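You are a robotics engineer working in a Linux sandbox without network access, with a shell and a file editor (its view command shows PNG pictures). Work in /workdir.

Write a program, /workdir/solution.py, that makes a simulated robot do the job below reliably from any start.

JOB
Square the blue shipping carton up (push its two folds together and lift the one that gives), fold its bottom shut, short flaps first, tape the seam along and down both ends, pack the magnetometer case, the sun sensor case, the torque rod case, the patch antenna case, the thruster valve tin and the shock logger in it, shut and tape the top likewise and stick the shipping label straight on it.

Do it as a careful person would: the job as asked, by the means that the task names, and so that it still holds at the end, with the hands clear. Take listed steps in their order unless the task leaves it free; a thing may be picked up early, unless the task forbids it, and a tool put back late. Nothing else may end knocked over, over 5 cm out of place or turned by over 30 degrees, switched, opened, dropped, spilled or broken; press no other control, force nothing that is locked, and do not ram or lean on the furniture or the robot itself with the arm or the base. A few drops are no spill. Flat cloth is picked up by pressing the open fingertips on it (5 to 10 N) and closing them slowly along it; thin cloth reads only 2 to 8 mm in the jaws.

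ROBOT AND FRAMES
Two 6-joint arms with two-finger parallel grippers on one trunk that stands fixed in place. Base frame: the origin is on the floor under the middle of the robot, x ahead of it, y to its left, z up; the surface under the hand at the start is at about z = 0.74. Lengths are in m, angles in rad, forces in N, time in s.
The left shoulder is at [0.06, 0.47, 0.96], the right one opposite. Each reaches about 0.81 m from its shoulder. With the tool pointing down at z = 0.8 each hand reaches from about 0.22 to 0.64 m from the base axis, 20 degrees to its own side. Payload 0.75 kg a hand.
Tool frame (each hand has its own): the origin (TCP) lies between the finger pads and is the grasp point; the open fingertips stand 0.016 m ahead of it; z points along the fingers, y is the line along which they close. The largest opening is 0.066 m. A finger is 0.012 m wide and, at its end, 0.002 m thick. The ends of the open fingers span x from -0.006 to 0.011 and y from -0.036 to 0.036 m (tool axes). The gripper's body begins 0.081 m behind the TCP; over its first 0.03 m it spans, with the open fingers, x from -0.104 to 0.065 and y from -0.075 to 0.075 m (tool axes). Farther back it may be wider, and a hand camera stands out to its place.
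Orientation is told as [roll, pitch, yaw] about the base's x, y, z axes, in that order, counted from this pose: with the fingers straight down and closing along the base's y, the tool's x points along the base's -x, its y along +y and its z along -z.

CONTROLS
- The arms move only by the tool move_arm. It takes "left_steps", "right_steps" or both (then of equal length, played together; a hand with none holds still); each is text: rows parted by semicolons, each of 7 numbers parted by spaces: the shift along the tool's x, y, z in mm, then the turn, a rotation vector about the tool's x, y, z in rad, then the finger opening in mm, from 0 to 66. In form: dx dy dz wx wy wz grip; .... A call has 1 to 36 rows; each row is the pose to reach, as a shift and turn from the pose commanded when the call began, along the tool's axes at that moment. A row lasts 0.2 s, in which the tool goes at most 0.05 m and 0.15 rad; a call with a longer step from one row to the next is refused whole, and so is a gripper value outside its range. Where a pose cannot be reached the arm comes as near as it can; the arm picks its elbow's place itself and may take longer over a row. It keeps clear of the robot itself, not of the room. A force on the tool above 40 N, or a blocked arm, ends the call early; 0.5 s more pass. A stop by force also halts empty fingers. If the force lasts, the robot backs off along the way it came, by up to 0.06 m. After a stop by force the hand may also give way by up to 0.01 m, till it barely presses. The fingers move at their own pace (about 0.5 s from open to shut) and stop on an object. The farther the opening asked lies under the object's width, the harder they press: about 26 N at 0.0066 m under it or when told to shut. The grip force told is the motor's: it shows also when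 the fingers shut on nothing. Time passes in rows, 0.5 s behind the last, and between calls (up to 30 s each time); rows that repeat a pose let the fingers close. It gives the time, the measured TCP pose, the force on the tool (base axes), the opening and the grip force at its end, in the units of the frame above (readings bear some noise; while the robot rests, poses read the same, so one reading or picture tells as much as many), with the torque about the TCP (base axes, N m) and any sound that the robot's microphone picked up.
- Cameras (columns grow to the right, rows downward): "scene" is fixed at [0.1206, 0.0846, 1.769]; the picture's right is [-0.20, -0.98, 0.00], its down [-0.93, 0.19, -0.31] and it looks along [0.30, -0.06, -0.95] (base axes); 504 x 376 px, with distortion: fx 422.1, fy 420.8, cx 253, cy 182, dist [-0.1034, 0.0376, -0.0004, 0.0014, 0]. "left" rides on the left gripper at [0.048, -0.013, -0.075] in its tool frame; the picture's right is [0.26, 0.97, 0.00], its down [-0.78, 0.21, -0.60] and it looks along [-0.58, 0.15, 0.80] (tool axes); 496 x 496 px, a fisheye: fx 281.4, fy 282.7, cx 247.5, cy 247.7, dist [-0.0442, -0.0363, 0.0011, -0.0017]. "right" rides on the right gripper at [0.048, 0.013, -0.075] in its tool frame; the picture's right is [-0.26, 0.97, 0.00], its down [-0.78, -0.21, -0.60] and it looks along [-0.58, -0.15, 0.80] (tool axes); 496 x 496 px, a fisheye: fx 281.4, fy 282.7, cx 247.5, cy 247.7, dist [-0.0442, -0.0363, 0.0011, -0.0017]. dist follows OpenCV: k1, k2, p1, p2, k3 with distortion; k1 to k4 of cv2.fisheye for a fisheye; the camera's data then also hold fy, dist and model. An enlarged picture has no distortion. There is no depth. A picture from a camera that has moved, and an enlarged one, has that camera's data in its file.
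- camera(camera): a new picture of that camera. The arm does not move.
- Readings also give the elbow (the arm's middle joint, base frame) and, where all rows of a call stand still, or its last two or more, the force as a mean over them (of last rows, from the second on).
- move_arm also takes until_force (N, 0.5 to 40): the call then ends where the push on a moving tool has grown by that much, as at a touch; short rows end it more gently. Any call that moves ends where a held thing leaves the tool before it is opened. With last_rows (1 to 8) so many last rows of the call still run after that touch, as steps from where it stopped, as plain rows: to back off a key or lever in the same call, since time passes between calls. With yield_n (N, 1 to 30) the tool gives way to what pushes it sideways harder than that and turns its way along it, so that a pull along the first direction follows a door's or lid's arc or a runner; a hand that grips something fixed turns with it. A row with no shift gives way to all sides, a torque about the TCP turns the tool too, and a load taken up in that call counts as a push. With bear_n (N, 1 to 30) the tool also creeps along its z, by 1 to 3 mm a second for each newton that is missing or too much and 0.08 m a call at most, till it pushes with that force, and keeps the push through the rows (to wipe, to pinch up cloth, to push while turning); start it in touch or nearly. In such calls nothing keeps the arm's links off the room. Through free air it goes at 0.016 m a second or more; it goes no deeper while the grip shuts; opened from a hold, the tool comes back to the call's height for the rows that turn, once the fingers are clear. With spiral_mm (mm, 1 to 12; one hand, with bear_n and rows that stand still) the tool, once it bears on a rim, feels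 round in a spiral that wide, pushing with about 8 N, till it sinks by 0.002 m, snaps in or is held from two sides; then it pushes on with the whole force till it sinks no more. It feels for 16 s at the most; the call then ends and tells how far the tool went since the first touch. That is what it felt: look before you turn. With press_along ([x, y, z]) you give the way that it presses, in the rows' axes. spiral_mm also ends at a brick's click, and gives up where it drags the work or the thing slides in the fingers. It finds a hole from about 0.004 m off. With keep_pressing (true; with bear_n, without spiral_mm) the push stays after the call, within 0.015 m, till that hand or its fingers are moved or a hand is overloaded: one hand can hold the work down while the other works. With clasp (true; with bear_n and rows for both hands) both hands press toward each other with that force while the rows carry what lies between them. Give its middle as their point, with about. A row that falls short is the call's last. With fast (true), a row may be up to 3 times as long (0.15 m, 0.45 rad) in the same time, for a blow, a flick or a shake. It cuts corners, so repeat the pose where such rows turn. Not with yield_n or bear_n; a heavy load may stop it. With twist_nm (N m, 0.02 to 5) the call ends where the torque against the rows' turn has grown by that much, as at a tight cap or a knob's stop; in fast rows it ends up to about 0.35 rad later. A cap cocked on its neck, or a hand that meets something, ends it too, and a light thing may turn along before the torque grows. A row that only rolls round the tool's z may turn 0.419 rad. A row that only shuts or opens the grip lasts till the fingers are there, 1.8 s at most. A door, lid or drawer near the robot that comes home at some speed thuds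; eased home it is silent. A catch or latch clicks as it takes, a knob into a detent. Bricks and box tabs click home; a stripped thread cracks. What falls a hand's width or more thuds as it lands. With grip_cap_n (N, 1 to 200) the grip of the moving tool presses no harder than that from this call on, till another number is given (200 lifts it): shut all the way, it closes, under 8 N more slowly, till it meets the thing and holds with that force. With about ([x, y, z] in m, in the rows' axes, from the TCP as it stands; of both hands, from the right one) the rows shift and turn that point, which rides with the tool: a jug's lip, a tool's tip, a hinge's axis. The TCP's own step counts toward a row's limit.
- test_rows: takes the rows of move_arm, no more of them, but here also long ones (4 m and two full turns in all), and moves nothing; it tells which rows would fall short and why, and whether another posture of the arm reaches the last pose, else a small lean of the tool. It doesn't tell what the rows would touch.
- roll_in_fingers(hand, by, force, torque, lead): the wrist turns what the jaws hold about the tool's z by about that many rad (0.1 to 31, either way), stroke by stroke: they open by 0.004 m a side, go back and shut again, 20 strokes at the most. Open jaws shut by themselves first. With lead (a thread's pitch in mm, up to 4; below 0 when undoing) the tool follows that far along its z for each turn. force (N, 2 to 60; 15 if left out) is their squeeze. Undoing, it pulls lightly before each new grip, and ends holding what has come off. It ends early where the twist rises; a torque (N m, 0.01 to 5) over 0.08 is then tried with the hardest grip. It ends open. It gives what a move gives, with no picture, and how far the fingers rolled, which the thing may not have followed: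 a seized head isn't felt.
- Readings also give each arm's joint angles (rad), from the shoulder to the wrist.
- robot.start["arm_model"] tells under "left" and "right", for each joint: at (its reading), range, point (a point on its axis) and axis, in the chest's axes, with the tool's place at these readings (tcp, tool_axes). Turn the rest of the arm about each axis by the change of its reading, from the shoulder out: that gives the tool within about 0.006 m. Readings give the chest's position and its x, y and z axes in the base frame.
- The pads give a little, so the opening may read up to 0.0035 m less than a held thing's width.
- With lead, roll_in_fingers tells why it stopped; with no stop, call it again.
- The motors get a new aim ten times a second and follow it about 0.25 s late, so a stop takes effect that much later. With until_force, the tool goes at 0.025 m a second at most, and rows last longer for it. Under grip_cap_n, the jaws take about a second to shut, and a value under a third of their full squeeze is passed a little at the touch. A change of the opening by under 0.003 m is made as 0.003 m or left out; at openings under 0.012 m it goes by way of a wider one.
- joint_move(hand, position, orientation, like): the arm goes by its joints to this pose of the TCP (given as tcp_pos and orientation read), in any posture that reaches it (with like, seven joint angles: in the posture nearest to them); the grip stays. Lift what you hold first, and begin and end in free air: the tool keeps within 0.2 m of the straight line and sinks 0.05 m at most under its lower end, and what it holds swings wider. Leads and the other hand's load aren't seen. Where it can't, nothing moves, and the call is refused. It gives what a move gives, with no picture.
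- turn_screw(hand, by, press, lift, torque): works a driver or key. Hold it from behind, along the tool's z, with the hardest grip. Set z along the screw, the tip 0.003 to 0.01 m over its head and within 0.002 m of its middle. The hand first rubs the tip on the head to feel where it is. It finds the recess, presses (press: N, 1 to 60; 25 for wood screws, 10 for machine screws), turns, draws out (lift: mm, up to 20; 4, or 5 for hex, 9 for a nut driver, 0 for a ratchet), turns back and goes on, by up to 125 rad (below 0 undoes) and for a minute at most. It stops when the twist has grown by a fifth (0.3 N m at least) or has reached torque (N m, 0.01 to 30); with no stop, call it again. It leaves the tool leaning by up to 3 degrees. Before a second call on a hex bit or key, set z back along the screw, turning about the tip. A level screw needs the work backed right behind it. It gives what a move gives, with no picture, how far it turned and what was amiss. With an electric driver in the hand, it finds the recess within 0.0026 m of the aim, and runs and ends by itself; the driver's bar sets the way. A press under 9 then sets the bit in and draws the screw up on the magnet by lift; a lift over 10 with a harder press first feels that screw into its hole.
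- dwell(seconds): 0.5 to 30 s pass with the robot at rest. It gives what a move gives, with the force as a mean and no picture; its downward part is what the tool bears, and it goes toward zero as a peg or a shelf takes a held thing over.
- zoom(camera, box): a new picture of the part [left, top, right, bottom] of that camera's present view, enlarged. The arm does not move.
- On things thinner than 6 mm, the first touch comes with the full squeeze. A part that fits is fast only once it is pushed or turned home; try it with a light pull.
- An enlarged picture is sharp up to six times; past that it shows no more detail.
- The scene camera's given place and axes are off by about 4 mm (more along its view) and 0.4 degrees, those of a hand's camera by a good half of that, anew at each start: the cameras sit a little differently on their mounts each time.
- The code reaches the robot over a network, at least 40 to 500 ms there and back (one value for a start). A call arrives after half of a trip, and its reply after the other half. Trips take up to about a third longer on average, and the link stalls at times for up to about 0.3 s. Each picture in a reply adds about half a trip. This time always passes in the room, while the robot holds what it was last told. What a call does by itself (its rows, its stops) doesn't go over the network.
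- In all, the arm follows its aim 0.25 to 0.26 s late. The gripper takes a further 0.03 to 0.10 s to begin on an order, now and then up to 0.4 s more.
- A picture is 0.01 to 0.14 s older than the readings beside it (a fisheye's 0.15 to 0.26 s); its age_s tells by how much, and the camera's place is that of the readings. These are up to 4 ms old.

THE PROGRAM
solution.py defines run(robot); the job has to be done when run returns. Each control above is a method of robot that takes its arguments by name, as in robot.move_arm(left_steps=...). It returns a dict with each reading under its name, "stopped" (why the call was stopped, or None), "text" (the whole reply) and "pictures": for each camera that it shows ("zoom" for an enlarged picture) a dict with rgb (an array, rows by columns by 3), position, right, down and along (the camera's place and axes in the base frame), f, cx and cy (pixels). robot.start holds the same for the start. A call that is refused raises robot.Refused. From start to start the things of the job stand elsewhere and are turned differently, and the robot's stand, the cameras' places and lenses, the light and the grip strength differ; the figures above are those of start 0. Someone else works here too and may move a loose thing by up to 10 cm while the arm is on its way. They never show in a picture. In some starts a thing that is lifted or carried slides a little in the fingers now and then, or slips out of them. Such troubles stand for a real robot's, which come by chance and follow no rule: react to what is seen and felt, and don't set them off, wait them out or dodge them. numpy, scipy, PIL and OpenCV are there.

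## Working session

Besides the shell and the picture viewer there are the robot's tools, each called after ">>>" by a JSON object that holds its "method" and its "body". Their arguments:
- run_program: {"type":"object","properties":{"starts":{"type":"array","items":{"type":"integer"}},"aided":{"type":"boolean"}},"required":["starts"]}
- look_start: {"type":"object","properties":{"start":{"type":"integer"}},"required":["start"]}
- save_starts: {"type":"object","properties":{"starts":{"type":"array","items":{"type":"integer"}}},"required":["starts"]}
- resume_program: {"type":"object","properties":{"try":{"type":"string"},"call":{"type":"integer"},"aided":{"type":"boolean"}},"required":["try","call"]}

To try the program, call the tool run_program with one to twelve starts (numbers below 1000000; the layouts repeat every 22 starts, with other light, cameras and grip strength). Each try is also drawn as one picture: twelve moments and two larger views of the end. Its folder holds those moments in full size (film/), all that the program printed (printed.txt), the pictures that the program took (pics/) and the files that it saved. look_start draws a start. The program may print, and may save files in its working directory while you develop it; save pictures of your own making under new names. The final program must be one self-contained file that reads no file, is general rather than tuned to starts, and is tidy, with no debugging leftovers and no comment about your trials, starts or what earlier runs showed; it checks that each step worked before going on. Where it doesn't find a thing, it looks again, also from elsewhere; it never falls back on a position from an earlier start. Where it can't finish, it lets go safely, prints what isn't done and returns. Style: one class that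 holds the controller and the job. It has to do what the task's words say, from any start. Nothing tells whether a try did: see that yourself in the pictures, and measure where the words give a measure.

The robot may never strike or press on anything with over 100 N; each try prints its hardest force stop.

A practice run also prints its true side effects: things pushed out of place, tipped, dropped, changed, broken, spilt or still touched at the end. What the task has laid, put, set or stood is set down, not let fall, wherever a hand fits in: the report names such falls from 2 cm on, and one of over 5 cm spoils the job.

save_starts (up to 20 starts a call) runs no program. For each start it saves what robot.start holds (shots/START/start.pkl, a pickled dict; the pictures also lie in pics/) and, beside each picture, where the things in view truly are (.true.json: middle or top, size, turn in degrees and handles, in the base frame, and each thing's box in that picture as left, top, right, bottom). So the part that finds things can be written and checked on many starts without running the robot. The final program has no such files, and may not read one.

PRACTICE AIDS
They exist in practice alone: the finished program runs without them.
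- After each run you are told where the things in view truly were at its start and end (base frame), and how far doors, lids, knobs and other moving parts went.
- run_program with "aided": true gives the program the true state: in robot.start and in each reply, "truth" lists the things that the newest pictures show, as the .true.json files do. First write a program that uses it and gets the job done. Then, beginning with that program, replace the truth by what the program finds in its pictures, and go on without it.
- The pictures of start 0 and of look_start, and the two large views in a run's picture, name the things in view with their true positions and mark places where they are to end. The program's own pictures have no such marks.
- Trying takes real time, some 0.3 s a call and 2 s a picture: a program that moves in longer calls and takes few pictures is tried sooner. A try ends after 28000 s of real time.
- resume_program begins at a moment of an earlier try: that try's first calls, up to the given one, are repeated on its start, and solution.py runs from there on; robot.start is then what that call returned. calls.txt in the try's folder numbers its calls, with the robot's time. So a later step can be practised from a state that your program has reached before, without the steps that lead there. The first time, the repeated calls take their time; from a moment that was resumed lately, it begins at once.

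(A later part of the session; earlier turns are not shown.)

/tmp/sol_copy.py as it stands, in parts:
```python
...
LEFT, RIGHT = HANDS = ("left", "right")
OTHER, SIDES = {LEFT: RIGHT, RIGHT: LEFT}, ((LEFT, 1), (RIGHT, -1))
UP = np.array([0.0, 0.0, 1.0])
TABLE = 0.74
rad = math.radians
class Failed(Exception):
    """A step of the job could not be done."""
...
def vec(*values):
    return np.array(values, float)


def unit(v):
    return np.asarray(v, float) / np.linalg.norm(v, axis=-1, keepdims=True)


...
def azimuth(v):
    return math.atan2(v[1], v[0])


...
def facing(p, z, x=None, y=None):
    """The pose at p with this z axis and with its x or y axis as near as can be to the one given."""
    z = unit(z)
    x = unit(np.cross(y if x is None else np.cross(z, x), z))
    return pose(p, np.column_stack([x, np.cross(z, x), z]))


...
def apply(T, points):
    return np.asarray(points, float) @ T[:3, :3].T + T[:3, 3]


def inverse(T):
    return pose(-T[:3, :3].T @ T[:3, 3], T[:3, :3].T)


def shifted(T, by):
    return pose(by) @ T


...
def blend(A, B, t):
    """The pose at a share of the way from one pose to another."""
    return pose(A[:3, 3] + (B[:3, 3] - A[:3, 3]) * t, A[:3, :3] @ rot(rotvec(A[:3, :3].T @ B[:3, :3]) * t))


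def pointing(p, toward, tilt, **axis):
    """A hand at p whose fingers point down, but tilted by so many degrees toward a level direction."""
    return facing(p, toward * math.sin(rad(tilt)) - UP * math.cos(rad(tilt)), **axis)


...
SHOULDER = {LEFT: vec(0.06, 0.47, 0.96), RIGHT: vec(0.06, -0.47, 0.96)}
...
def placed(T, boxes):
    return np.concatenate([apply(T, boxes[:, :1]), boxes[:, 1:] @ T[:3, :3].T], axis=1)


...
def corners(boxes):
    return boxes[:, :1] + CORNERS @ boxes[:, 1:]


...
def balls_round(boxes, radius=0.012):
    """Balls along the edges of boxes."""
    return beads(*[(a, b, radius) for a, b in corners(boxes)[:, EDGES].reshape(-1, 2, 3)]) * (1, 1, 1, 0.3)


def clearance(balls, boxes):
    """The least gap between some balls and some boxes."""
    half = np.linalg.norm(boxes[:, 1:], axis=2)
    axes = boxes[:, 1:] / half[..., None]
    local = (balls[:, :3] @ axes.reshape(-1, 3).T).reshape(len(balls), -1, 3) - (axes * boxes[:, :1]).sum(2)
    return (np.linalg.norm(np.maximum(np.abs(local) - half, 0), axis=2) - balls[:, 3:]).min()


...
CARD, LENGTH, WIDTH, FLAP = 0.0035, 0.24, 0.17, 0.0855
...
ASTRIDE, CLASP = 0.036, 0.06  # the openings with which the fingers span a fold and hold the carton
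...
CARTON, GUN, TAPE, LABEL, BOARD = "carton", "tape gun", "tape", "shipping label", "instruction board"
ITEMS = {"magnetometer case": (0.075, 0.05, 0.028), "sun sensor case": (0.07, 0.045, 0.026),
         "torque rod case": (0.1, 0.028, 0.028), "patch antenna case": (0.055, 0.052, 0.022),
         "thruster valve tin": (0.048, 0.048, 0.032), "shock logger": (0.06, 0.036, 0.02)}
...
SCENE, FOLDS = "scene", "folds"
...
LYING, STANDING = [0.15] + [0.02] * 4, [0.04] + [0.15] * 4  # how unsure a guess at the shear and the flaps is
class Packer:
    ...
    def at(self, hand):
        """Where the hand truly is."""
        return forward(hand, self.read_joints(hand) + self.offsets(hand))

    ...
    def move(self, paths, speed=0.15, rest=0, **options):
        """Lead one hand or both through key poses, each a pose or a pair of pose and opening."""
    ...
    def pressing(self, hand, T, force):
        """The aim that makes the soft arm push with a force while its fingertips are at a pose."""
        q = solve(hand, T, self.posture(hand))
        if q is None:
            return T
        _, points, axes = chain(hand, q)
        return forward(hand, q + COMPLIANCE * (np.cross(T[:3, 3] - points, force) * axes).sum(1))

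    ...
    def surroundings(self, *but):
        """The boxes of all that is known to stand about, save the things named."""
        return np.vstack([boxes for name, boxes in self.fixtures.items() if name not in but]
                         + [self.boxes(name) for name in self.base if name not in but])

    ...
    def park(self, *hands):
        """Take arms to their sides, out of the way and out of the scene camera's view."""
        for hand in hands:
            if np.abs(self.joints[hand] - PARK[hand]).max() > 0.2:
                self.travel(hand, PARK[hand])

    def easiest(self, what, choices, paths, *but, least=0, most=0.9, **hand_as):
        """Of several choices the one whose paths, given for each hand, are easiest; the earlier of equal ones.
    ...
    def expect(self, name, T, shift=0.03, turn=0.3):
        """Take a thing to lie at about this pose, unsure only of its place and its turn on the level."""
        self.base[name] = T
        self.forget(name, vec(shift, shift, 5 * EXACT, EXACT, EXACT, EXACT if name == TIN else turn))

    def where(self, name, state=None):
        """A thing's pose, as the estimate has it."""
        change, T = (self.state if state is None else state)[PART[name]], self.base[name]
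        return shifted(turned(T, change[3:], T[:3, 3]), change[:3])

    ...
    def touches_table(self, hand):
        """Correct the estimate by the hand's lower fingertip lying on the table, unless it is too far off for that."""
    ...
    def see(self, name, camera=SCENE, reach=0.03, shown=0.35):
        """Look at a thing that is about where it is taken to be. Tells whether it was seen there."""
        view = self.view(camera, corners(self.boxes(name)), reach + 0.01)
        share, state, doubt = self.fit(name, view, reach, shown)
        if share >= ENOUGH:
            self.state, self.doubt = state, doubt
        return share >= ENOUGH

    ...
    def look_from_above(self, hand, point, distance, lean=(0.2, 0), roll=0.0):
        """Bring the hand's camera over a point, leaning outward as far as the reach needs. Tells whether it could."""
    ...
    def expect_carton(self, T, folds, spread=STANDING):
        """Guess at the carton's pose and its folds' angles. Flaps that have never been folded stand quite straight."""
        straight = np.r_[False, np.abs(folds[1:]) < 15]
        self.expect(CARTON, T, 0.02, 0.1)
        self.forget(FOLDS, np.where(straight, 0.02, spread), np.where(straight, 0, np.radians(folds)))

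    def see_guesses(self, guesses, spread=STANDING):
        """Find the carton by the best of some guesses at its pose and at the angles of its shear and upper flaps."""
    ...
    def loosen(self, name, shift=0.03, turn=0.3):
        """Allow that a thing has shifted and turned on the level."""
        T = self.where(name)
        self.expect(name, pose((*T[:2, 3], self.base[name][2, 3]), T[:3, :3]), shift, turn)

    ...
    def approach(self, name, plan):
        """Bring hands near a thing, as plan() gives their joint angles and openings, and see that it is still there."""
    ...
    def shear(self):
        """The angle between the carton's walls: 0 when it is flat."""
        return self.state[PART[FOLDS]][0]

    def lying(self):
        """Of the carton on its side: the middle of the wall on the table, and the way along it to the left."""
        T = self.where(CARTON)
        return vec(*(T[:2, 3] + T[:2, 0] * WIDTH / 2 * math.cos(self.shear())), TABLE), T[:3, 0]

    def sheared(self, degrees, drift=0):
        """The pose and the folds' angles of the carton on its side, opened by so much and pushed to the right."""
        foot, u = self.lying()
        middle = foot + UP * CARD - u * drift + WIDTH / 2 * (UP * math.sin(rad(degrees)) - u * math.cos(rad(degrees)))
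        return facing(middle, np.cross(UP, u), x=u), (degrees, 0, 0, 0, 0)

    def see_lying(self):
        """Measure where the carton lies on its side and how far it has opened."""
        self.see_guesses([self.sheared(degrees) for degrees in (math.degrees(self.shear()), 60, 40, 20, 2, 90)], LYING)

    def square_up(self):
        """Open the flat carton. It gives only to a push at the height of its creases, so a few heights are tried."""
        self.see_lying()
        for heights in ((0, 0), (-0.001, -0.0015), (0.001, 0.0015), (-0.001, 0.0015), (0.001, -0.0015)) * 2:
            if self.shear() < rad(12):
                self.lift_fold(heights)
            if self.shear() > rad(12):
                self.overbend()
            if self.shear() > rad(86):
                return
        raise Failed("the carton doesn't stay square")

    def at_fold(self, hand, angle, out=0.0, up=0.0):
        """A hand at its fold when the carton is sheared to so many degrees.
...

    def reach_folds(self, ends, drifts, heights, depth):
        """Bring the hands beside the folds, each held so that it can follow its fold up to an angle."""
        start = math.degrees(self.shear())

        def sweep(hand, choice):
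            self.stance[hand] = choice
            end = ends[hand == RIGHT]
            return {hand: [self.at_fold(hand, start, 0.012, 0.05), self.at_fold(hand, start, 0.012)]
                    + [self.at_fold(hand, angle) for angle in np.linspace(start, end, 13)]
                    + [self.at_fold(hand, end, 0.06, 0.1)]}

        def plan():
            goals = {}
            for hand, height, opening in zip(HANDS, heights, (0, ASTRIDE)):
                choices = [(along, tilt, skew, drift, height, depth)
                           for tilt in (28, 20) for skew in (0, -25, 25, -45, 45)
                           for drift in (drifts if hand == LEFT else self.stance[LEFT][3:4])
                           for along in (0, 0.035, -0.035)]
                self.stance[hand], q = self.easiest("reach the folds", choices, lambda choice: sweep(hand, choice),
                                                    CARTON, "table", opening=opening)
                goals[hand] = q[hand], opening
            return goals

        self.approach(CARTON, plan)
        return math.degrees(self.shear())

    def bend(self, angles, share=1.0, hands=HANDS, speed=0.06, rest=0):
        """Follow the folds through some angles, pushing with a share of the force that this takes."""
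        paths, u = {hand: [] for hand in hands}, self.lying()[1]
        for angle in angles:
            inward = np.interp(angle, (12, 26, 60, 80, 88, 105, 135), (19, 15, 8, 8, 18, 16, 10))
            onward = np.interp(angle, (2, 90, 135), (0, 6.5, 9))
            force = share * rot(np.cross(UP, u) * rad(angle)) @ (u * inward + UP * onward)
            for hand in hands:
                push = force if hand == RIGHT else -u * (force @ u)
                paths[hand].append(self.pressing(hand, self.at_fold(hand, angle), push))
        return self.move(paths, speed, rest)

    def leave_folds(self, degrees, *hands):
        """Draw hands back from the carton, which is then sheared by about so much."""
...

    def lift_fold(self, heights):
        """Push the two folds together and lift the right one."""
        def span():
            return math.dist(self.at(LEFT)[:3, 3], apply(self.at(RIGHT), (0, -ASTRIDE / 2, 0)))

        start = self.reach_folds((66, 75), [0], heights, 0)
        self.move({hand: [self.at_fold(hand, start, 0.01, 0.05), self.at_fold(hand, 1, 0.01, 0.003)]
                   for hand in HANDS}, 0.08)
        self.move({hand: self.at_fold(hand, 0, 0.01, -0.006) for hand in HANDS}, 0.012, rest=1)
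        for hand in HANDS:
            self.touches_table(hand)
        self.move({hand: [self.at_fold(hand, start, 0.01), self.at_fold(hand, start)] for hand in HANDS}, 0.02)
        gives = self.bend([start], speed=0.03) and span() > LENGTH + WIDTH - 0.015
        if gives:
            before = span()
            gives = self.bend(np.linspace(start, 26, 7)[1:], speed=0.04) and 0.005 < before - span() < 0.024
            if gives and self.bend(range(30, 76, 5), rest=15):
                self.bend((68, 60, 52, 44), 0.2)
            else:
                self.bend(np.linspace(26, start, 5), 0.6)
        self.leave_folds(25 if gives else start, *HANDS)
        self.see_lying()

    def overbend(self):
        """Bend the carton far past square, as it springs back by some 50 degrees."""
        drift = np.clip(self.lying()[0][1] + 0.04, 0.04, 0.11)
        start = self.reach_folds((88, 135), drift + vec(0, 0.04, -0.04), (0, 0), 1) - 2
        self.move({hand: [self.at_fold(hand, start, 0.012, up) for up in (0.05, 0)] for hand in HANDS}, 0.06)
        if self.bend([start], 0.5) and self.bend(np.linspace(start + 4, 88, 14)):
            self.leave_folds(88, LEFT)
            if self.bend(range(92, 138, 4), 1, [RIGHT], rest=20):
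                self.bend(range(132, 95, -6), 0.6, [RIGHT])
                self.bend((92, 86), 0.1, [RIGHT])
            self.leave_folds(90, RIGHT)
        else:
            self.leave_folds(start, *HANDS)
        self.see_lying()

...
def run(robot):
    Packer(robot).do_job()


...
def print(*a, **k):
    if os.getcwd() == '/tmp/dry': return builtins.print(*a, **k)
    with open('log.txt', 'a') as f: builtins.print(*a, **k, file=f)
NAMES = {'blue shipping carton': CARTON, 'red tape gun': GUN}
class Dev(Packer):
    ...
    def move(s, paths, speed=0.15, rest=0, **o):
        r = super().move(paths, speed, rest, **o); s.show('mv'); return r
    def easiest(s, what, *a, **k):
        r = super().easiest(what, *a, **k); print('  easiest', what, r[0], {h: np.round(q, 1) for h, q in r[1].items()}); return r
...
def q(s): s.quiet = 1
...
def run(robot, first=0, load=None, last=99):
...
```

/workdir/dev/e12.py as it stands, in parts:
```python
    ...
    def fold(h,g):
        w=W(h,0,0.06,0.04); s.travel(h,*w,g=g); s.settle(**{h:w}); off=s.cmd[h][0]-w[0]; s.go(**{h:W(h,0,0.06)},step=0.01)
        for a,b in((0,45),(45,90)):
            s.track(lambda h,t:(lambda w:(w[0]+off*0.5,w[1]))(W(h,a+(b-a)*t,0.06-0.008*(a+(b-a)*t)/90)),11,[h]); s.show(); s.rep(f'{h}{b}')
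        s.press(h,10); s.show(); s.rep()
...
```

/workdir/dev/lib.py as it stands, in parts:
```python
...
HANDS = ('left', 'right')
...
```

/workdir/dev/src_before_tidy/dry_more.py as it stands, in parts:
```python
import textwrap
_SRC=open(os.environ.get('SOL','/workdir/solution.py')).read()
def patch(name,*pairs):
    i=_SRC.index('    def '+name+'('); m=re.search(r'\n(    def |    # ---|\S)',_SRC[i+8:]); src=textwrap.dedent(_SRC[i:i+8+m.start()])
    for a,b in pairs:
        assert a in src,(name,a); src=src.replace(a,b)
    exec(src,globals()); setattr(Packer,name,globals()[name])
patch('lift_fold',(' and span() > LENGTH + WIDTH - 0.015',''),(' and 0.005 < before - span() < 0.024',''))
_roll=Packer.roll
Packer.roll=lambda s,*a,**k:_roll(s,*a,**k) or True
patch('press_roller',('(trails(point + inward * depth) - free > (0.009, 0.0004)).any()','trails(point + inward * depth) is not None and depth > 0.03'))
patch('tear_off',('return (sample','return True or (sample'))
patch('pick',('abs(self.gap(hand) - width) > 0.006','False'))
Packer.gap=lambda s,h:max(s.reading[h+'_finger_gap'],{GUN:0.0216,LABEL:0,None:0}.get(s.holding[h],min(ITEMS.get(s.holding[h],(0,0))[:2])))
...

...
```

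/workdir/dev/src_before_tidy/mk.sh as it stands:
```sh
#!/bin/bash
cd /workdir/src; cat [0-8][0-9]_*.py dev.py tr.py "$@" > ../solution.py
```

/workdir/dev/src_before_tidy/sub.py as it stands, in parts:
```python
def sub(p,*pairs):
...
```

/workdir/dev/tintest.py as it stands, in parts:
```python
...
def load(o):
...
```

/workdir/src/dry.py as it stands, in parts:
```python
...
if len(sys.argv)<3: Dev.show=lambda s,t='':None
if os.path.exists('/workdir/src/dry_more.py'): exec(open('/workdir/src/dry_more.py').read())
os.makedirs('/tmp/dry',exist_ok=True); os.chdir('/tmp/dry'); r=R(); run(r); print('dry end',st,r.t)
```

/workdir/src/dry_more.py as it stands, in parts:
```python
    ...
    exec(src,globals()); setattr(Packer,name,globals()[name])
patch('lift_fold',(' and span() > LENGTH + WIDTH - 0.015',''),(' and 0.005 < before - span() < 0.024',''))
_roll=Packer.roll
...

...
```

View /tmp/a.png

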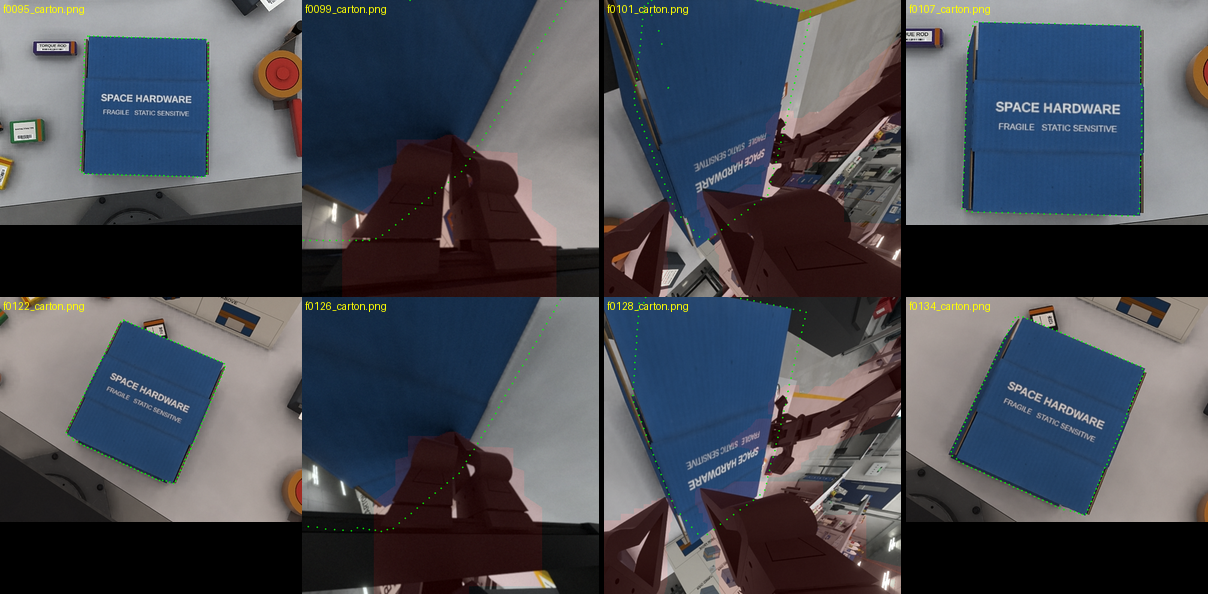

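```bash
cd /workdir/src; cat 55_carry.py 60_flaps.py
```

```text
    # ------------------------------------------------------------ moving the carton

    def hull(self):
        """The box round the square carton with its upper flaps straight, in its own frame."""
        points = corners(carton_boxes(SQUARE, np.zeros(4), self.lower_flaps)).reshape(-1, 3)
        return box((points.min(0) + points.max(0)) / 2, np.ptp(points, axis=0))

    def resting(self, T, lift=0.0):
        """A pose of the carton, raised or lowered until its lowest point is so high over the table."""
        return shifted(T, UP * (TABLE + lift - corners(placed(T, self.hull()))[..., 2].min()))

    def spots(self, places, *rolls):
        """The carton's poses at places (x, y, yaw), with x counted from as near to the robot as the table allows."""
        near = max(self.edge + 0.085, 0.35)
        return [self.resting(upright((near + x, y, 0), rad(yaw)) @ rolled(roll))
                for x, y, yaw in places for roll in rolls or [0]]

    def rated(self, spots, then=lambda T, most: most):
        """The spots that are clear of other things, each with how easy then(T, most) finds the next steps there."""
        others = balls_round(self.surroundings(CARTON, "table", "platform"))
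        rooms = [(T, min(0.9, clearance(others, placed(T, self.hull())) / 0.025)) for T in spots]
        return [(T, then(T, room)) for T, room in rooms if room > 0]

    def see_carton(self, *flaps):
        """Measure where the squared carton is; its upper flaps are as they were, or at one of these sets of angles."""
        T = self.resting(self.where(CARTON))
        self.see_guesses([(T, (90, *angles)) for angles in flaps or [self.flaps()]])

    def upper_side(self, T):
        """Which side of the taped carton is seen to be up near a pose: -1 its bottom, 0 a printed wall, 1 its open top.

        Its outline is much the same in all three cases.
        """
        middle = upright((*placed(T, self.hull())[0, 0, :2], TABLE + 0.18), azimuth(T[:3, 0]))
        top = apply(middle, level_grid((-0.09, -0.066), (0.09, 0.066), 0.003, 0))
        view = self.view(SCENE, top, 0.15)
        tape, letters = [sample(likeness(name, view), project(view, top)).mean() for name in (TAPE, LABEL)]
        return -1 if tape > 0.15 else 0 if letters > 0.03 else 1

    def clasps(self, side, *poses):
        """Ways to lay the fingers' ends, which alone hold by friction, on a short wall: high up at all these poses."""
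        middle = sum(T[2, :3] * (0.875 - T[2, 3]) for T in poses).clip((0, -0.045, -0.03), (0, 0.045, 0.03))
        return [facing(middle + (side * (LENGTH / 2 + CARD), 0, 0), (-side, 0, 0), y=(0, sign, 0)) @ pitched(pitch)
                for pitch in (8, 0, -8) for sign in (1, -1)]

    def ease_of_clasping(self, T, most=0.9):
        return self.ease_of(*[(self.clasps(side, T), lambda H, hand=hand: {hand: [backed(T @ H, 0.035), T @ H]}, CLASP)
                              for hand, side in SIDES], most=most)

    def stand_up(self, *then):
        """Lift the carton by its short walls and roll it, a quarter at a time, till the flaps to be folded point up."""
        for _ in range(8):
            T = self.where(CARTON)
            if T[2, 2] > 0.5:
                return
            self.look_round()
            upside_down, hard_to_clasp = T[2, 2] < -0.5, self.ease_of_clasping(T) < 0.4
            if hard_to_clasp and upside_down:
                self.slide_shut()
            elif hard_to_clasp:
                self.slide_lying()
            else:
                spots = (self.rated(self.spots(ACROSS, 90, -90), self.ease_of_clasping) if upside_down
                         else self.rated(self.spots(ACROSS), *then))
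                self.carry(spots, self.clasps, CLASP, CLASP, lift=0.04, squeeze=10)
        raise Failed("the carton doesn't get turned over")

    def slide(self, spots, *how):
        """Slide the carton to the best of some rated spots, or half of the way if the hands can't follow it there."""
        return self.carry(spots + [(blend(self.where(CARTON), T, 0.5), 0.7 * ease) for T, ease in spots], *how)

    def slide_lying(self):
        """Nudge the carton on its side to where both hands can clasp it."""
        def grasps(side, start, _):
            up = start[2, :3]
            tip, way = vec(side * (LENGTH / 2 + CARD + 0.005), 0, 0) + up * 0.03, -side * vec(1, 0, 0)
            hands = [facing(tip, way * math.sin(rad(tilt)) - up * math.cos(rad(tilt)), y=(0, 0, sign))
                     for tilt in (55, 42, 68, 30) for sign in (1, -1)]
            return [turned(H, way * swivel, tip) for swivel in (0, 0.6, -0.6) for H in hands]

        T = self.where(CARTON)
        off = wrap(SQUARE - azimuth(T[:3, 0]))
        spots = [shifted(turned(T, UP * off * share, T[:3, 3]), heading(SQUARE - off + off * share / 2) * by)
                 for by in (0, 0.04, -0.04, 0.08, -0.08, 0.12, -0.12) for share in (1, 0.5, 0)]
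        self.slide(self.rated(spots, self.ease_of_clasping), grasps, CLASP, CLASP)

    def slide_shut(self):
        """Slide the carton, taped side up, to where both hands can clasp it; each goes astride a corner."""
        def grasps(side, *_):
            out = side * unit((1, 1, 0))
            tip = side * vec(LENGTH / 2 + CARD, WIDTH / 2 + CARD, 0) + out * (0.005 - CLASP / 2) - UP * 0.02
            return [facing(tip, UP * math.cos(rad(tilt)) - out * math.sin(rad(tilt)), y=np.cross(UP, out) * sign)
                    for tilt in (55, 40) for sign in (-1, 1)]

        self.slide(self.rated(self.spots(ACROSS, 180), self.ease_of_clasping), grasps, CLASP, CLASP)

    def slide_open(self, places, ease):
        """Slide the carton by its two standing long flaps to the one of some places where it is easiest to go on."""
        def grasps(side, *_):
            over_short_flap = ((0.08, 40), (0.09, 60)) if self.flaps()[1::2].min() > 76 else ()
            across, height = -side * (WIDTH + CARD) / 2, HINGE[0] + FLAP - 0.035
            return [pointing(vec(side * along, across, height), vec(-side, 0, 0), tilt, y=(0, sign, 0))
                    for along, tilt in ((0.06, 20), (0.06, 0), *over_short_flap, (0, 0)) for sign in (1, -1)]

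        self.look_round()
        spots = self.rated(self.spots(places), ease)
        for _ in range(4):
            if 0.6 * self.slide(spots, grasps, 0.04, 0, 0.003) < ease(self.where(CARTON)):
                return
        raise Failed("the carton doesn't get to where it is needed")

    def carry(self, spots, grasps, wide, narrow, lift=0.0, squeeze=0):
        """Take the carton in both hands to the best of some rated spots. Gives that one's rating.

        grasps(side, start, goal) gives a hand's choices; the fingers come at a wide opening and hold at a narrow one.
        """
        others = balls_round(self.surroundings(CARTON, "table", "platform"))
        way = {}

        def course(goal):
            start = self.resting(self.where(CARTON))
            between = [self.resting(blend(start, goal, t), lift) for t in np.linspace(0, 1, 9)]
            return [start, *between, self.resting(goal, min(lift, 0.006)), goal]

        def path(grasp, steps):
            poses = [T @ grasp for T in steps[:1] + steps[1:-2:2] + steps[-1:]]
            return [backed(poses[0], back), *poses, backed(poses[-1], back)]

        def plan():
            best = 0
            for goal, rating in spots:
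                if rating <= 1.1 * best:
                    continue
                steps, tried = course(goal), {}
                ease = min(rating, *[0.2 + clearance(others, placed(T, self.hull())) / 0.02 for T in steps[3:]])
                try:
                    for hand, side in SIDES:
                        tried[hand] = self.easiest("hold the carton", grasps(side, steps[0], goal),
                                                   lambda grasp: {hand: path(grasp, steps)}, CARTON,
                                                   opening=wide, least=1.1 * best, most=ease)
                        ease = self.ease
                except Failed:
                    continue
                best = ease
                way.update(tried, goal=goal, rating=rating)
            if not best:
                raise Failed("there is no way to move the carton")
            return {hand: (way[hand][1][hand], wide) for hand in HANDS}

        def holding(poses):
            return {hand: [self.pressing(hand, T @ way[hand][0], -side * squeeze * T[:3, 0]) for T in poses]
                    for hand, side in SIDES}

        def beside(T, *gaps):
            return {hand: [backed(T @ way[hand][0], gap) for gap in gaps] for hand in HANDS}

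        back = 0.035 if narrow else 0.06
        self.approach(CARTON, plan)
        steps = course(way["goal"])
        self.move(beside(steps[0], 0.008), 0.06)
        self.move(holding(steps[:1]), 0.025)
        self.set_grip(dict.fromkeys(HANDS, narrow))
        if self.move(holding(steps[1:-1]), 0.08):
            self.move(holding(steps[-1:]), 0.02, rest=1)
        else:
            self.move({hand: shifted(self.aim(hand), -UP * lift) for hand in HANDS}, 0.03)
        self.set_grip(dict.fromkeys(HANDS, wide))
        self.move({hand: [backed(self.at(hand), gap) for gap in (0.003, back)] for hand in HANDS}, 0.05)
        self.expect(CARTON, steps[-1])
        self.park(*HANDS)
        between = [blend(steps[0], steps[-1], t) for t in (0.7, 0.3)]
        poses = steps[-1], steps[0], *[resting_on(T, end) for T in between for end in (steps[-1], steps[0])]
        if squeeze and self.lower_flaps:
            up = self.upper_side(steps[-1])
            poses = [T for T in poses if round(T[2, 2]) == up] or poses
        self.see_guesses([(T, (90, *self.flaps())) for T in poses])
        return way["rating"]

    # ------------------------------------------------------------ folding the flaps

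    def flaps(self):
        """The upper flaps' angles in degrees: long, short, long, short."""
        return np.degrees(self.state[PART[FOLDS]][1:])

    def at_short_flap(self, hand, T, angle, lean, out=0.0):
        """The inner finger of an open hand on the short flap on its side, and the way in which that flap gives."""
        inward = T[:3, 0] * (-1 if hand == LEFT else 1)
        along, onward = [inward * math.sin(a) + UP * math.cos(a) for a in (rad(angle), rad(angle + 90))]
        tip = T[:3, 3] - inward * (LENGTH + CARD) / 2 + UP * HINGE[1] + along * 0.05 - onward * (0.003 + out)
        H = pointing(tip, inward, np.interp(angle, (0, 70), (42, 33)), y=T[:3, 0])
        H = H @ pose((0, 0.03 if hand == LEFT else -0.03, 0), rot((0, rad(lean), 0)))
        return H, onward

    def short_flap_path(self, hand, T, lean):
        return ([self.at_short_flap(hand, T, 0, lean, 0.035)[0]]
                + [self.at_short_flap(hand, T, angle, lean)[0] for angle in (0, 45, 90, 140)])

    def fold_short_flaps(self):
        """Push both short flaps in together, and hold them far past shut until they stay shut."""
        leans = {}

        def plan():
            goals = {}
            for hand in HANDS:
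                leans[hand], q = self.easiest("fold the short flaps", (0, -12, 12, -24),
                                              lambda lean: {hand: self.short_flap_path(hand, self.where(CARTON), lean)},
                                              CARTON, opening=0.06)
                goals[hand] = q[hand], 0.06
            return goals

        def push(angles, share, out=0.0, speed=0.06):
            paths = {hand: [] for hand in HANDS}
            for hand, angle in itertools.product(HANDS, angles):
                H, onward = self.at_short_flap(hand, self.where(CARTON), angle, leans[hand], out)
                paths[hand].append(self.pressing(hand, H, onward * share * np.interp(angle, (0, 120, 136), (0, 5, 9))))
            return self.move(paths, speed)

        for seconds in (15, 30, 30):
            self.approach(CARTON, plan)
            if push(range(0, 137, 8), 1):
                self.call("dwell", seconds=seconds)
            push(range(128, 70, -12), 0.3)
            out = self.where(CARTON)[:3, 0] * 0.012
            self.move({hand: [shifted(self.at(hand), out * side + UP * up) for up in (0.006, 0.09)]
                       for hand, side in SIDES}, 0.08)
            self.forget(FOLDS, value=np.radians((90, 0, 85, 0, 85)))
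            self.park(*HANDS)
            self.see_carton((0, 85, 0, 85), (0, 55, 0, 55), (0, 0, 0, 0))
            if self.flaps()[1::2].min() > 76:
                return
        raise Failed("the short flaps don't stay shut")

    def at_long_flap(self, hand, T, angle, lean, out=0.0, along=0.03):
        """Shut fingers on the long flap that is the hand's own, and the way in which that flap gives."""
        inward = vec(0, 1 if hand == LEFT else -1, 0)
        radial, onward = [inward * math.sin(a) + UP * math.cos(a) for a in (rad(angle), rad(angle + 90))]
        tip = (vec(along, 0, HINGE[0]) - inward * (WIDTH + CARD) / 2 + radial * np.interp(angle, (0, 90), (0.065, 0.05))
               - onward * (0.004 + out))
        H = pointing(tip, inward, np.interp(angle, (0, 90), (40, 30)), x=(1, 0, 0)) @ pitched(-lean)
        return T @ H, T[:3, :3] @ onward

    def straddle(self, T):
        """The left hand with a finger on each long flap, near their left ends."""
        return T @ pointing(vec(0.06, 0, TOP + 0.003), vec(-1, 0, 0), 40, x=(1, 0, 0))

    def beside_seam(self, T, choice):
        """The left hand on its own long flap, out of the tape gun's way."""
        along, turn = choice
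        toward = heading(SQUARE + rad(turn))
        return T @ pointing(vec(along, -0.062, TOP + 0.003), toward, 40, x=toward)

    def long_flap_search(self, hand, T):
        """The choices, their paths and the opening with which a hand may fold its long flap."""
        def path(lean):
            poses = [self.at_long_flap(hand, T, *at)[0] for at in ((0, lean, 0.035), (45, lean), (90, lean))]
            return {hand: poses + [self.straddle(T) if hand == LEFT else shifted(poses[-1], -0.1 * T[:3, 0])]}

        return (25, 15, 35) if hand == LEFT else (0, -15, 15), path, 0

    def fold_long_flaps(self):
        """Fold both long flaps together, and leave the left hand holding them down."""
        leans = {}

        def plan():
            goals = {}
            for hand in HANDS:
                choices, path, _ = self.long_flap_search(hand, self.where(CARTON))
                leans[hand], q = self.easiest("fold the long flaps", choices, path, CARTON, opening=0)
                goals[hand] = q[hand], 0
            return goals

        def pushing(hand, angle, force, along=0.03):
            H, onward = self.at_long_flap(hand, T, angle, leans[hand], along=along)
            return self.pressing(hand, H, onward * force)

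        self.approach(CARTON, plan)
        T = self.where(CARTON)
        folding = {hand: [pushing(hand, angle, angle / 15) for angle in range(0, 91, 6)] for hand in HANDS}
        if not self.move(folding, 0.06):
            raise Failed("the long flaps don't fold")
        self.move({RIGHT: [pushing(RIGHT, 90, 4, along) for along in (-0.076, -0.07)]}, 0.05)
        first, turning = self.at_long_flap(LEFT, T, 90, leans[LEFT])[0], []
        for t in np.linspace(0.1, 1, 10):
            H = blend(first, self.straddle(T), t)
            H = shifted(H, UP * OPEN / 2 * t * abs(H[2, 1]))
            turning.append((self.pressing(LEFT, H, -UP * (6 + 10 * t)), OPEN * t))
        self.move({LEFT: turning}, 0.05)
        self.move({RIGHT: shifted(self.at(RIGHT), UP * 0.08 + T[:3, 1] * 0.04)})
        self.forget(FOLDS, STANDING, np.radians([90] * 5))
        self.park(RIGHT)
        self.see_carton([90] * 4, (48, 90, 48, 90))
        if self.flaps()[::2].min() < 80:
            raise Failed("the long flaps aren't shut")
```

```bash
cd /workdir/src; cp -r /workdir/src /workdir/dev/src_run113; cat > /tmp/e.py <<'EOF'
from sub import sub
sub('50_square.py',
('''(math.degrees(self.shear()), 60, 40, 20, 2, 90)], LYING)
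''', '''(math.degrees(self.shear()), 60, 40, 20, 2, 90)], LYING)
        if self.shear() > rad(75) and self.look_from_above(LEFT, self.where(CARTON)[:3, 3], 0.3, (0.7, -0.4)):
            self.expect_carton(*self.sheared(math.degrees(self.shear())), LYING)
            self.see(CARTON, LEFT, 0.03)
            self.park(LEFT)
'''),
('''        """Measure where the carton lies on its side and how far it has opened."""
''', '''        """Measure where the carton lies and how far it has opened; near square, only a look from the side tells that."""
'''),
('''        for heights in ((0, 0), (-0.001, -0.0015), (0.001, 0.0015), (-0.001, 0.0015), (0.001, -0.0015)) * 2:
            if self.shear() < rad(12):
''', '''        for heights in ((0, 0), (-0.001, -0.0015), (0.001, 0.0015), (-0.001, 0.0015), (0.001, -0.0015)) * 2:
            if self.shear() < rad(12) and not self.room_to_open(self.where(CARTON)):
                self.slide_flat()
            if self.shear() < rad(12):
'''),
('''            if self.shear() > rad(86):
                return
        raise Failed("the carton doesn't stay square")
''', '''            if self.shear() > rad(84):
                return
        raise Failed("the carton doesn't stay square")

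    def room_to_open(self, T):
        """Tells whether the flat carton, at a pose, would be clear of the robot's stand and have its folds in reach."""
        actual = self.where(CARTON)
        self.expect(CARTON, T)
        try:
            return corners(self.boxes(CARTON))[..., 0].min() > 0.18 and self.to_folds((0, 0)) and self.to_folds()
        except Failed:
            return False
        finally:
            self.expect(CARTON, actual)

    def slide_flat(self):
        """Slide the flat carton, with both hands' fingertips pressed on it, to a place where it can be opened."""
        T, boxes = self.where(CARTON), self.boxes(CARTON)
        others = balls_round(self.surroundings(CARTON, "table", "platform"))
        spots = [facing((x, y, T[2, 3]), (-1, 0, 0), x=(0, 1, 0))
                 for x in (0.36, 0.39, 0.34, 0.43) for y in (-0.07, -0.03, -0.11, 0.01, -0.15)]
        clear = (spot for spot in spots
                 if min(clearance(others, placed(blend(T, spot, t) @ inverse(T), boxes)) for t in (0.5, 0.75, 1)) > 0.005)
        goal, paths = next(filter(self.room_to_open, clear), None), {}

        def path(hand, along, across, tilt):
            start = self.where(CARTON)
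            tip = vec(*apply(start, (along, 0, across))[:2], TABLE + 2 * CARD)
            H = pointing(tip, unit((tip - SHOULDER[hand]) * (1, 1, 0)), tilt, x=-UP)
            on = [blend(start, goal, t) @ inverse(start) @ H for t in np.linspace(0, 1, 5)]
            return [shifted(on[0], UP * 0.06), shifted(on[0], UP * 0.012), *on, shifted(on[-1], UP * 0.06)]

        def plan():
            goals = {}
            for hand, side in SIDES:
                choices = itertools.product((0.1 * side, 0.15 * side), (0, -0.04, 0.04, 0.09), (25, 40, 10))
                paths[hand], q = self.easiest("slide the flat carton", [path(hand, *choice) for choice in choices],
                                              lambda poses: {hand: poses}, CARTON, "table", opening=0.03, most=0.7)
                goals[hand] = q[hand], 0.03
            return goals

        if goal is not None:
            self.approach(CARTON, plan)
            self.move({hand: paths[hand][1] for hand in HANDS}, 0.06)
            self.move({hand: [self.pressing(hand, H, -UP * 8) for H in paths[hand][2:-1]] for hand in HANDS}, 0.03)
            self.move({hand: paths[hand][-1] for hand in HANDS}, 0.06)
            self.park(*HANDS)
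            self.see_guesses([(blend(T, goal, t), (2, 0, 0, 0, 0)) for t in (1, 0.7, 0.3, 0)], LYING)
'''))
s = open('50_square.py').read()
a, b = s.index('    def reach_folds('), s.index('    def bend(')
s = s[:a] + '''    def to_folds(self, heights=None):
        """Each hand's joint angles and opening beside its fold, held so that it can follow that fold.

        With heights it is to lift the fold, and without to bend the carton past square.
        """
        start, goals = math.degrees(self.shear()), {}
        drifts = [0] if heights else np.clip(self.lying()[0][1] + 0.04, 0.04, 0.11) + vec(0, 0.04, -0.04)

        def sweep(choice):
            self.stance[hand] = choice
            return {hand: [self.at_fold(hand, start, 0.012, 0.05), self.at_fold(hand, start, 0.012)]
                    + [self.at_fold(hand, angle) for angle in np.linspace(start, end, 13)]
                    + [self.at_fold(hand, end, 0.06, 0.1)]}

        for hand, height, end, opening in zip(HANDS, heights or (0, 0), (66, 75) if heights else (88, 135), (0, ASTRIDE)):
            choices = [(along, tilt, skew, drift, height, not heights)
                       for tilt in (28, 20) for skew in (0, -25, 25, -45, 45)
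                       for drift in (drifts if hand == LEFT else self.stance[LEFT][3:4])
                       for along in (0, 0.035, -0.035)]
            self.stance[hand], q = self.easiest("reach the folds", choices, sweep, CARTON, "table", opening=opening)
            goals[hand] = q[hand], opening
        return goals

''' + s[b:]
a, b = s.index('    def lift_fold('), s.index('        self.move({hand: [self.at_fold(hand, start, 0.012, up)')
s = s[:a] + '''    def feel_table(self):
        """Lower the fingertips onto the table beside the folds, to learn their true height."""
        free = {hand: self.reading[hand + "_force"][2] for hand in HANDS}
        for depth in (0.002, 0.004, 0.006):
            high = [hand for hand in HANDS if self.reading[hand + "_force"][2] < free[hand] + 10]
            if high:
                self.move({hand: self.at_fold(hand, 0, 0.01, -depth) for hand in high}, 0.012, rest=1)
        for hand in HANDS:
            self.touches_table(hand)

    def free_fingers(self):
        """Draw the hands off the flat carton. If it comes with one of them, the other holds it down meanwhile."""
        for _ in range(3):
            foot, u = self.lying()
            self.move({hand: self.at_fold(hand, 0, 0.03, 0.002) for hand in HANDS}, 0.03)
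            self.loosen(CARTON)
            self.see(CARTON, SCENE, 0.04)
            came = (self.lying()[0] - foot) @ u
            if abs(came) < 0.012:
                return
            hand = RIGHT if came > 0 else LEFT
            over = [self.at_fold(hand, 0, out, 0.03) for out in (0.03, -0.15)]
            self.move({hand: over + [self.pressing(hand, self.at_fold(hand, 0, -0.15, 0.004), -UP * 15)]}, 0.05)
            self.move({OTHER[hand]: self.at_fold(OTHER[hand], 0, 0.02, 0.002)}, 0.02, rest=2)
            self.move({hand: over[::-1]}, 0.06)

    def lift_fold(self, heights):
        """Push the two folds together and lift the right one; push harder if the whole carton rises with it."""
        def span():
            return math.dist(self.at(LEFT)[:3, 3], apply(self.at(RIGHT), (0, -ASTRIDE / 2, 0)))

        self.approach(CARTON, lambda: self.to_folds(heights))
        start = math.degrees(self.shear())
        self.move({hand: [self.at_fold(hand, start, 0.01, 0.05), self.at_fold(hand, 1, 0.01, 0.003)]
                   for hand in HANDS}, 0.08)
        self.feel_table()
        gives = (self.move({hand: [self.at_fold(hand, start, out) for out in (0.01, 0)] for hand in HANDS}, 0.02)
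                 and self.bend([start], speed=0.03) and span() > LENGTH + WIDTH - 0.015)
        if gives:
            before = span()
            gives = self.bend(np.linspace(start, 26, 7)[1:], speed=0.04)
            for share in (1.4, 1.8):
                print('SPAN', before - span())
                if gives and before - span() < 0.005:
                    gives = self.bend([26], share, speed=0.02, rest=3)
            print('SPAN', before - span())
            gives = gives and 0.005 < before - span() < 0.028
            if gives and self.bend(range(30, 76, 5), rest=15):
                self.bend((68, 60, 52, 44), 0.2)
            else:
                self.bend(np.linspace(26, start, 5), 0.6)
        if not gives:
            self.free_fingers()
        self.leave_folds(25 if gives else start, *HANDS)
        self.see_lying()

    def overbend(self):
        """Bend the carton far past square, as it springs back by some 50 degrees."""
        self.approach(CARTON, self.to_folds)
        start = math.degrees(self.shear()) - 2
''' + s[b:]
open('50_square.py', 'w').write(s)
sub('dry_more.py', ("(' and 0.005 < before - span() < 0.024','')", "(' and 0.005 < before - span() < 0.028','')"))
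EOF
python3 /tmp/e.py 2>&1 || PYTHONPATH=. python3 /tmp/e.py; awk 'length>120{print FILENAME": "FNR}' [0-8][0-9]_*.py
python3 - <<'EOF'
import pickle, json, numpy as np, math, subprocess
L=pickle.load(open('/workdir/dev/layouts.pkl','rb'))
subprocess.run('cd /workdir/src; ./mk.sh y.py; cp ../solution.py /tmp/sol_copy.py',shell=True)
exec(open('/tmp/sol_copy.py').read())
for st in (20,21):
    d=pickle.load(open(f'/workdir/runs/113_start{st}/s0.pkl','rb')); s=Dev.__new__(Dev); s.__dict__.update(d)
    T={NAMES.get(t['name'],t['name']):t for t in json.load(open(f'/workdir/shots/{st}/pics/000_scene.true.json'))['things']}
    l={n:(*T[n]['centre'][:2],T[n]['yaw']) for n in T if n in (CARTON,LABEL,*ITEMS)}
    G=s.where(GUN); l[GUN]=(*G[:2,3],math.degrees(azimuth(G[:3,0]))); l['edge']=s.edge; B=s.where(BOARD); l['foot']=(*B[:2,3],azimuth(B[:3,0])); L[st]=l; builtins.print(l)
pickle.dump(L,open('/workdir/dev/layouts.pkl','wb'))
EOF
```

```text
Traceback (most recent call last):
  File "/tmp/e.py", line 1, in <module>
    from sub import sub
ModuleNotFoundError: No module named 'sub'
50_square.py: 20
50_square.py: 59
50_square.py: 120
{'carton': (0.289, 0.018, -76.0), 'magnetometer case': (0.463, 0.297, -53.0), 'sun sensor case': (0.333, 0.276, -154.0), 'torque rod case': (0.591, 0.309, 17.0), 'patch antenna case': (0.527, 0.196, -44.0), 'thruster valve tin': (0.522, 0.037, -171.0), 'shock logger': (0.4, 0.415, -13.0), 'shipping label': (0.677, -0.356, -88.0), 'tape gun': (np.float64(0.45698637576298845), np.float64(-0.3936477903301797), 15.017638214128064), 'edge': np.float64(0.20000000000000007), 'foot': (np.float64(0.649697298890584), np.float64(0.04070899483247422), -0.03452930314838469)}
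{'carton': (0.449, -0.066, -106.0), 'magnetometer case': (0.417, 0.339, -151.0), 'sun sensor case': (0.548, 0.326, 133.0), 'torque rod case': (0.59, 0.104, -58.0), 'patch antenna case': (0.491, 0.129, 123.0), 'thruster valve tin': (0.309, 0.13, 179.0), 'shock logger': (0.399, 0.216, 135.0), 'shipping label': (0.776, -0.412, -110.0), 'tape gun': (np.float64(0.41706890766952187), np.float64(-0.5032204049102926), -7.735927140964784), 'edge': np.float64(0.2380000000000001), 'foot': (np.float64(0.692079112415424), np.float64(-0.011767549072467225), 0.014528706561136116)}
```

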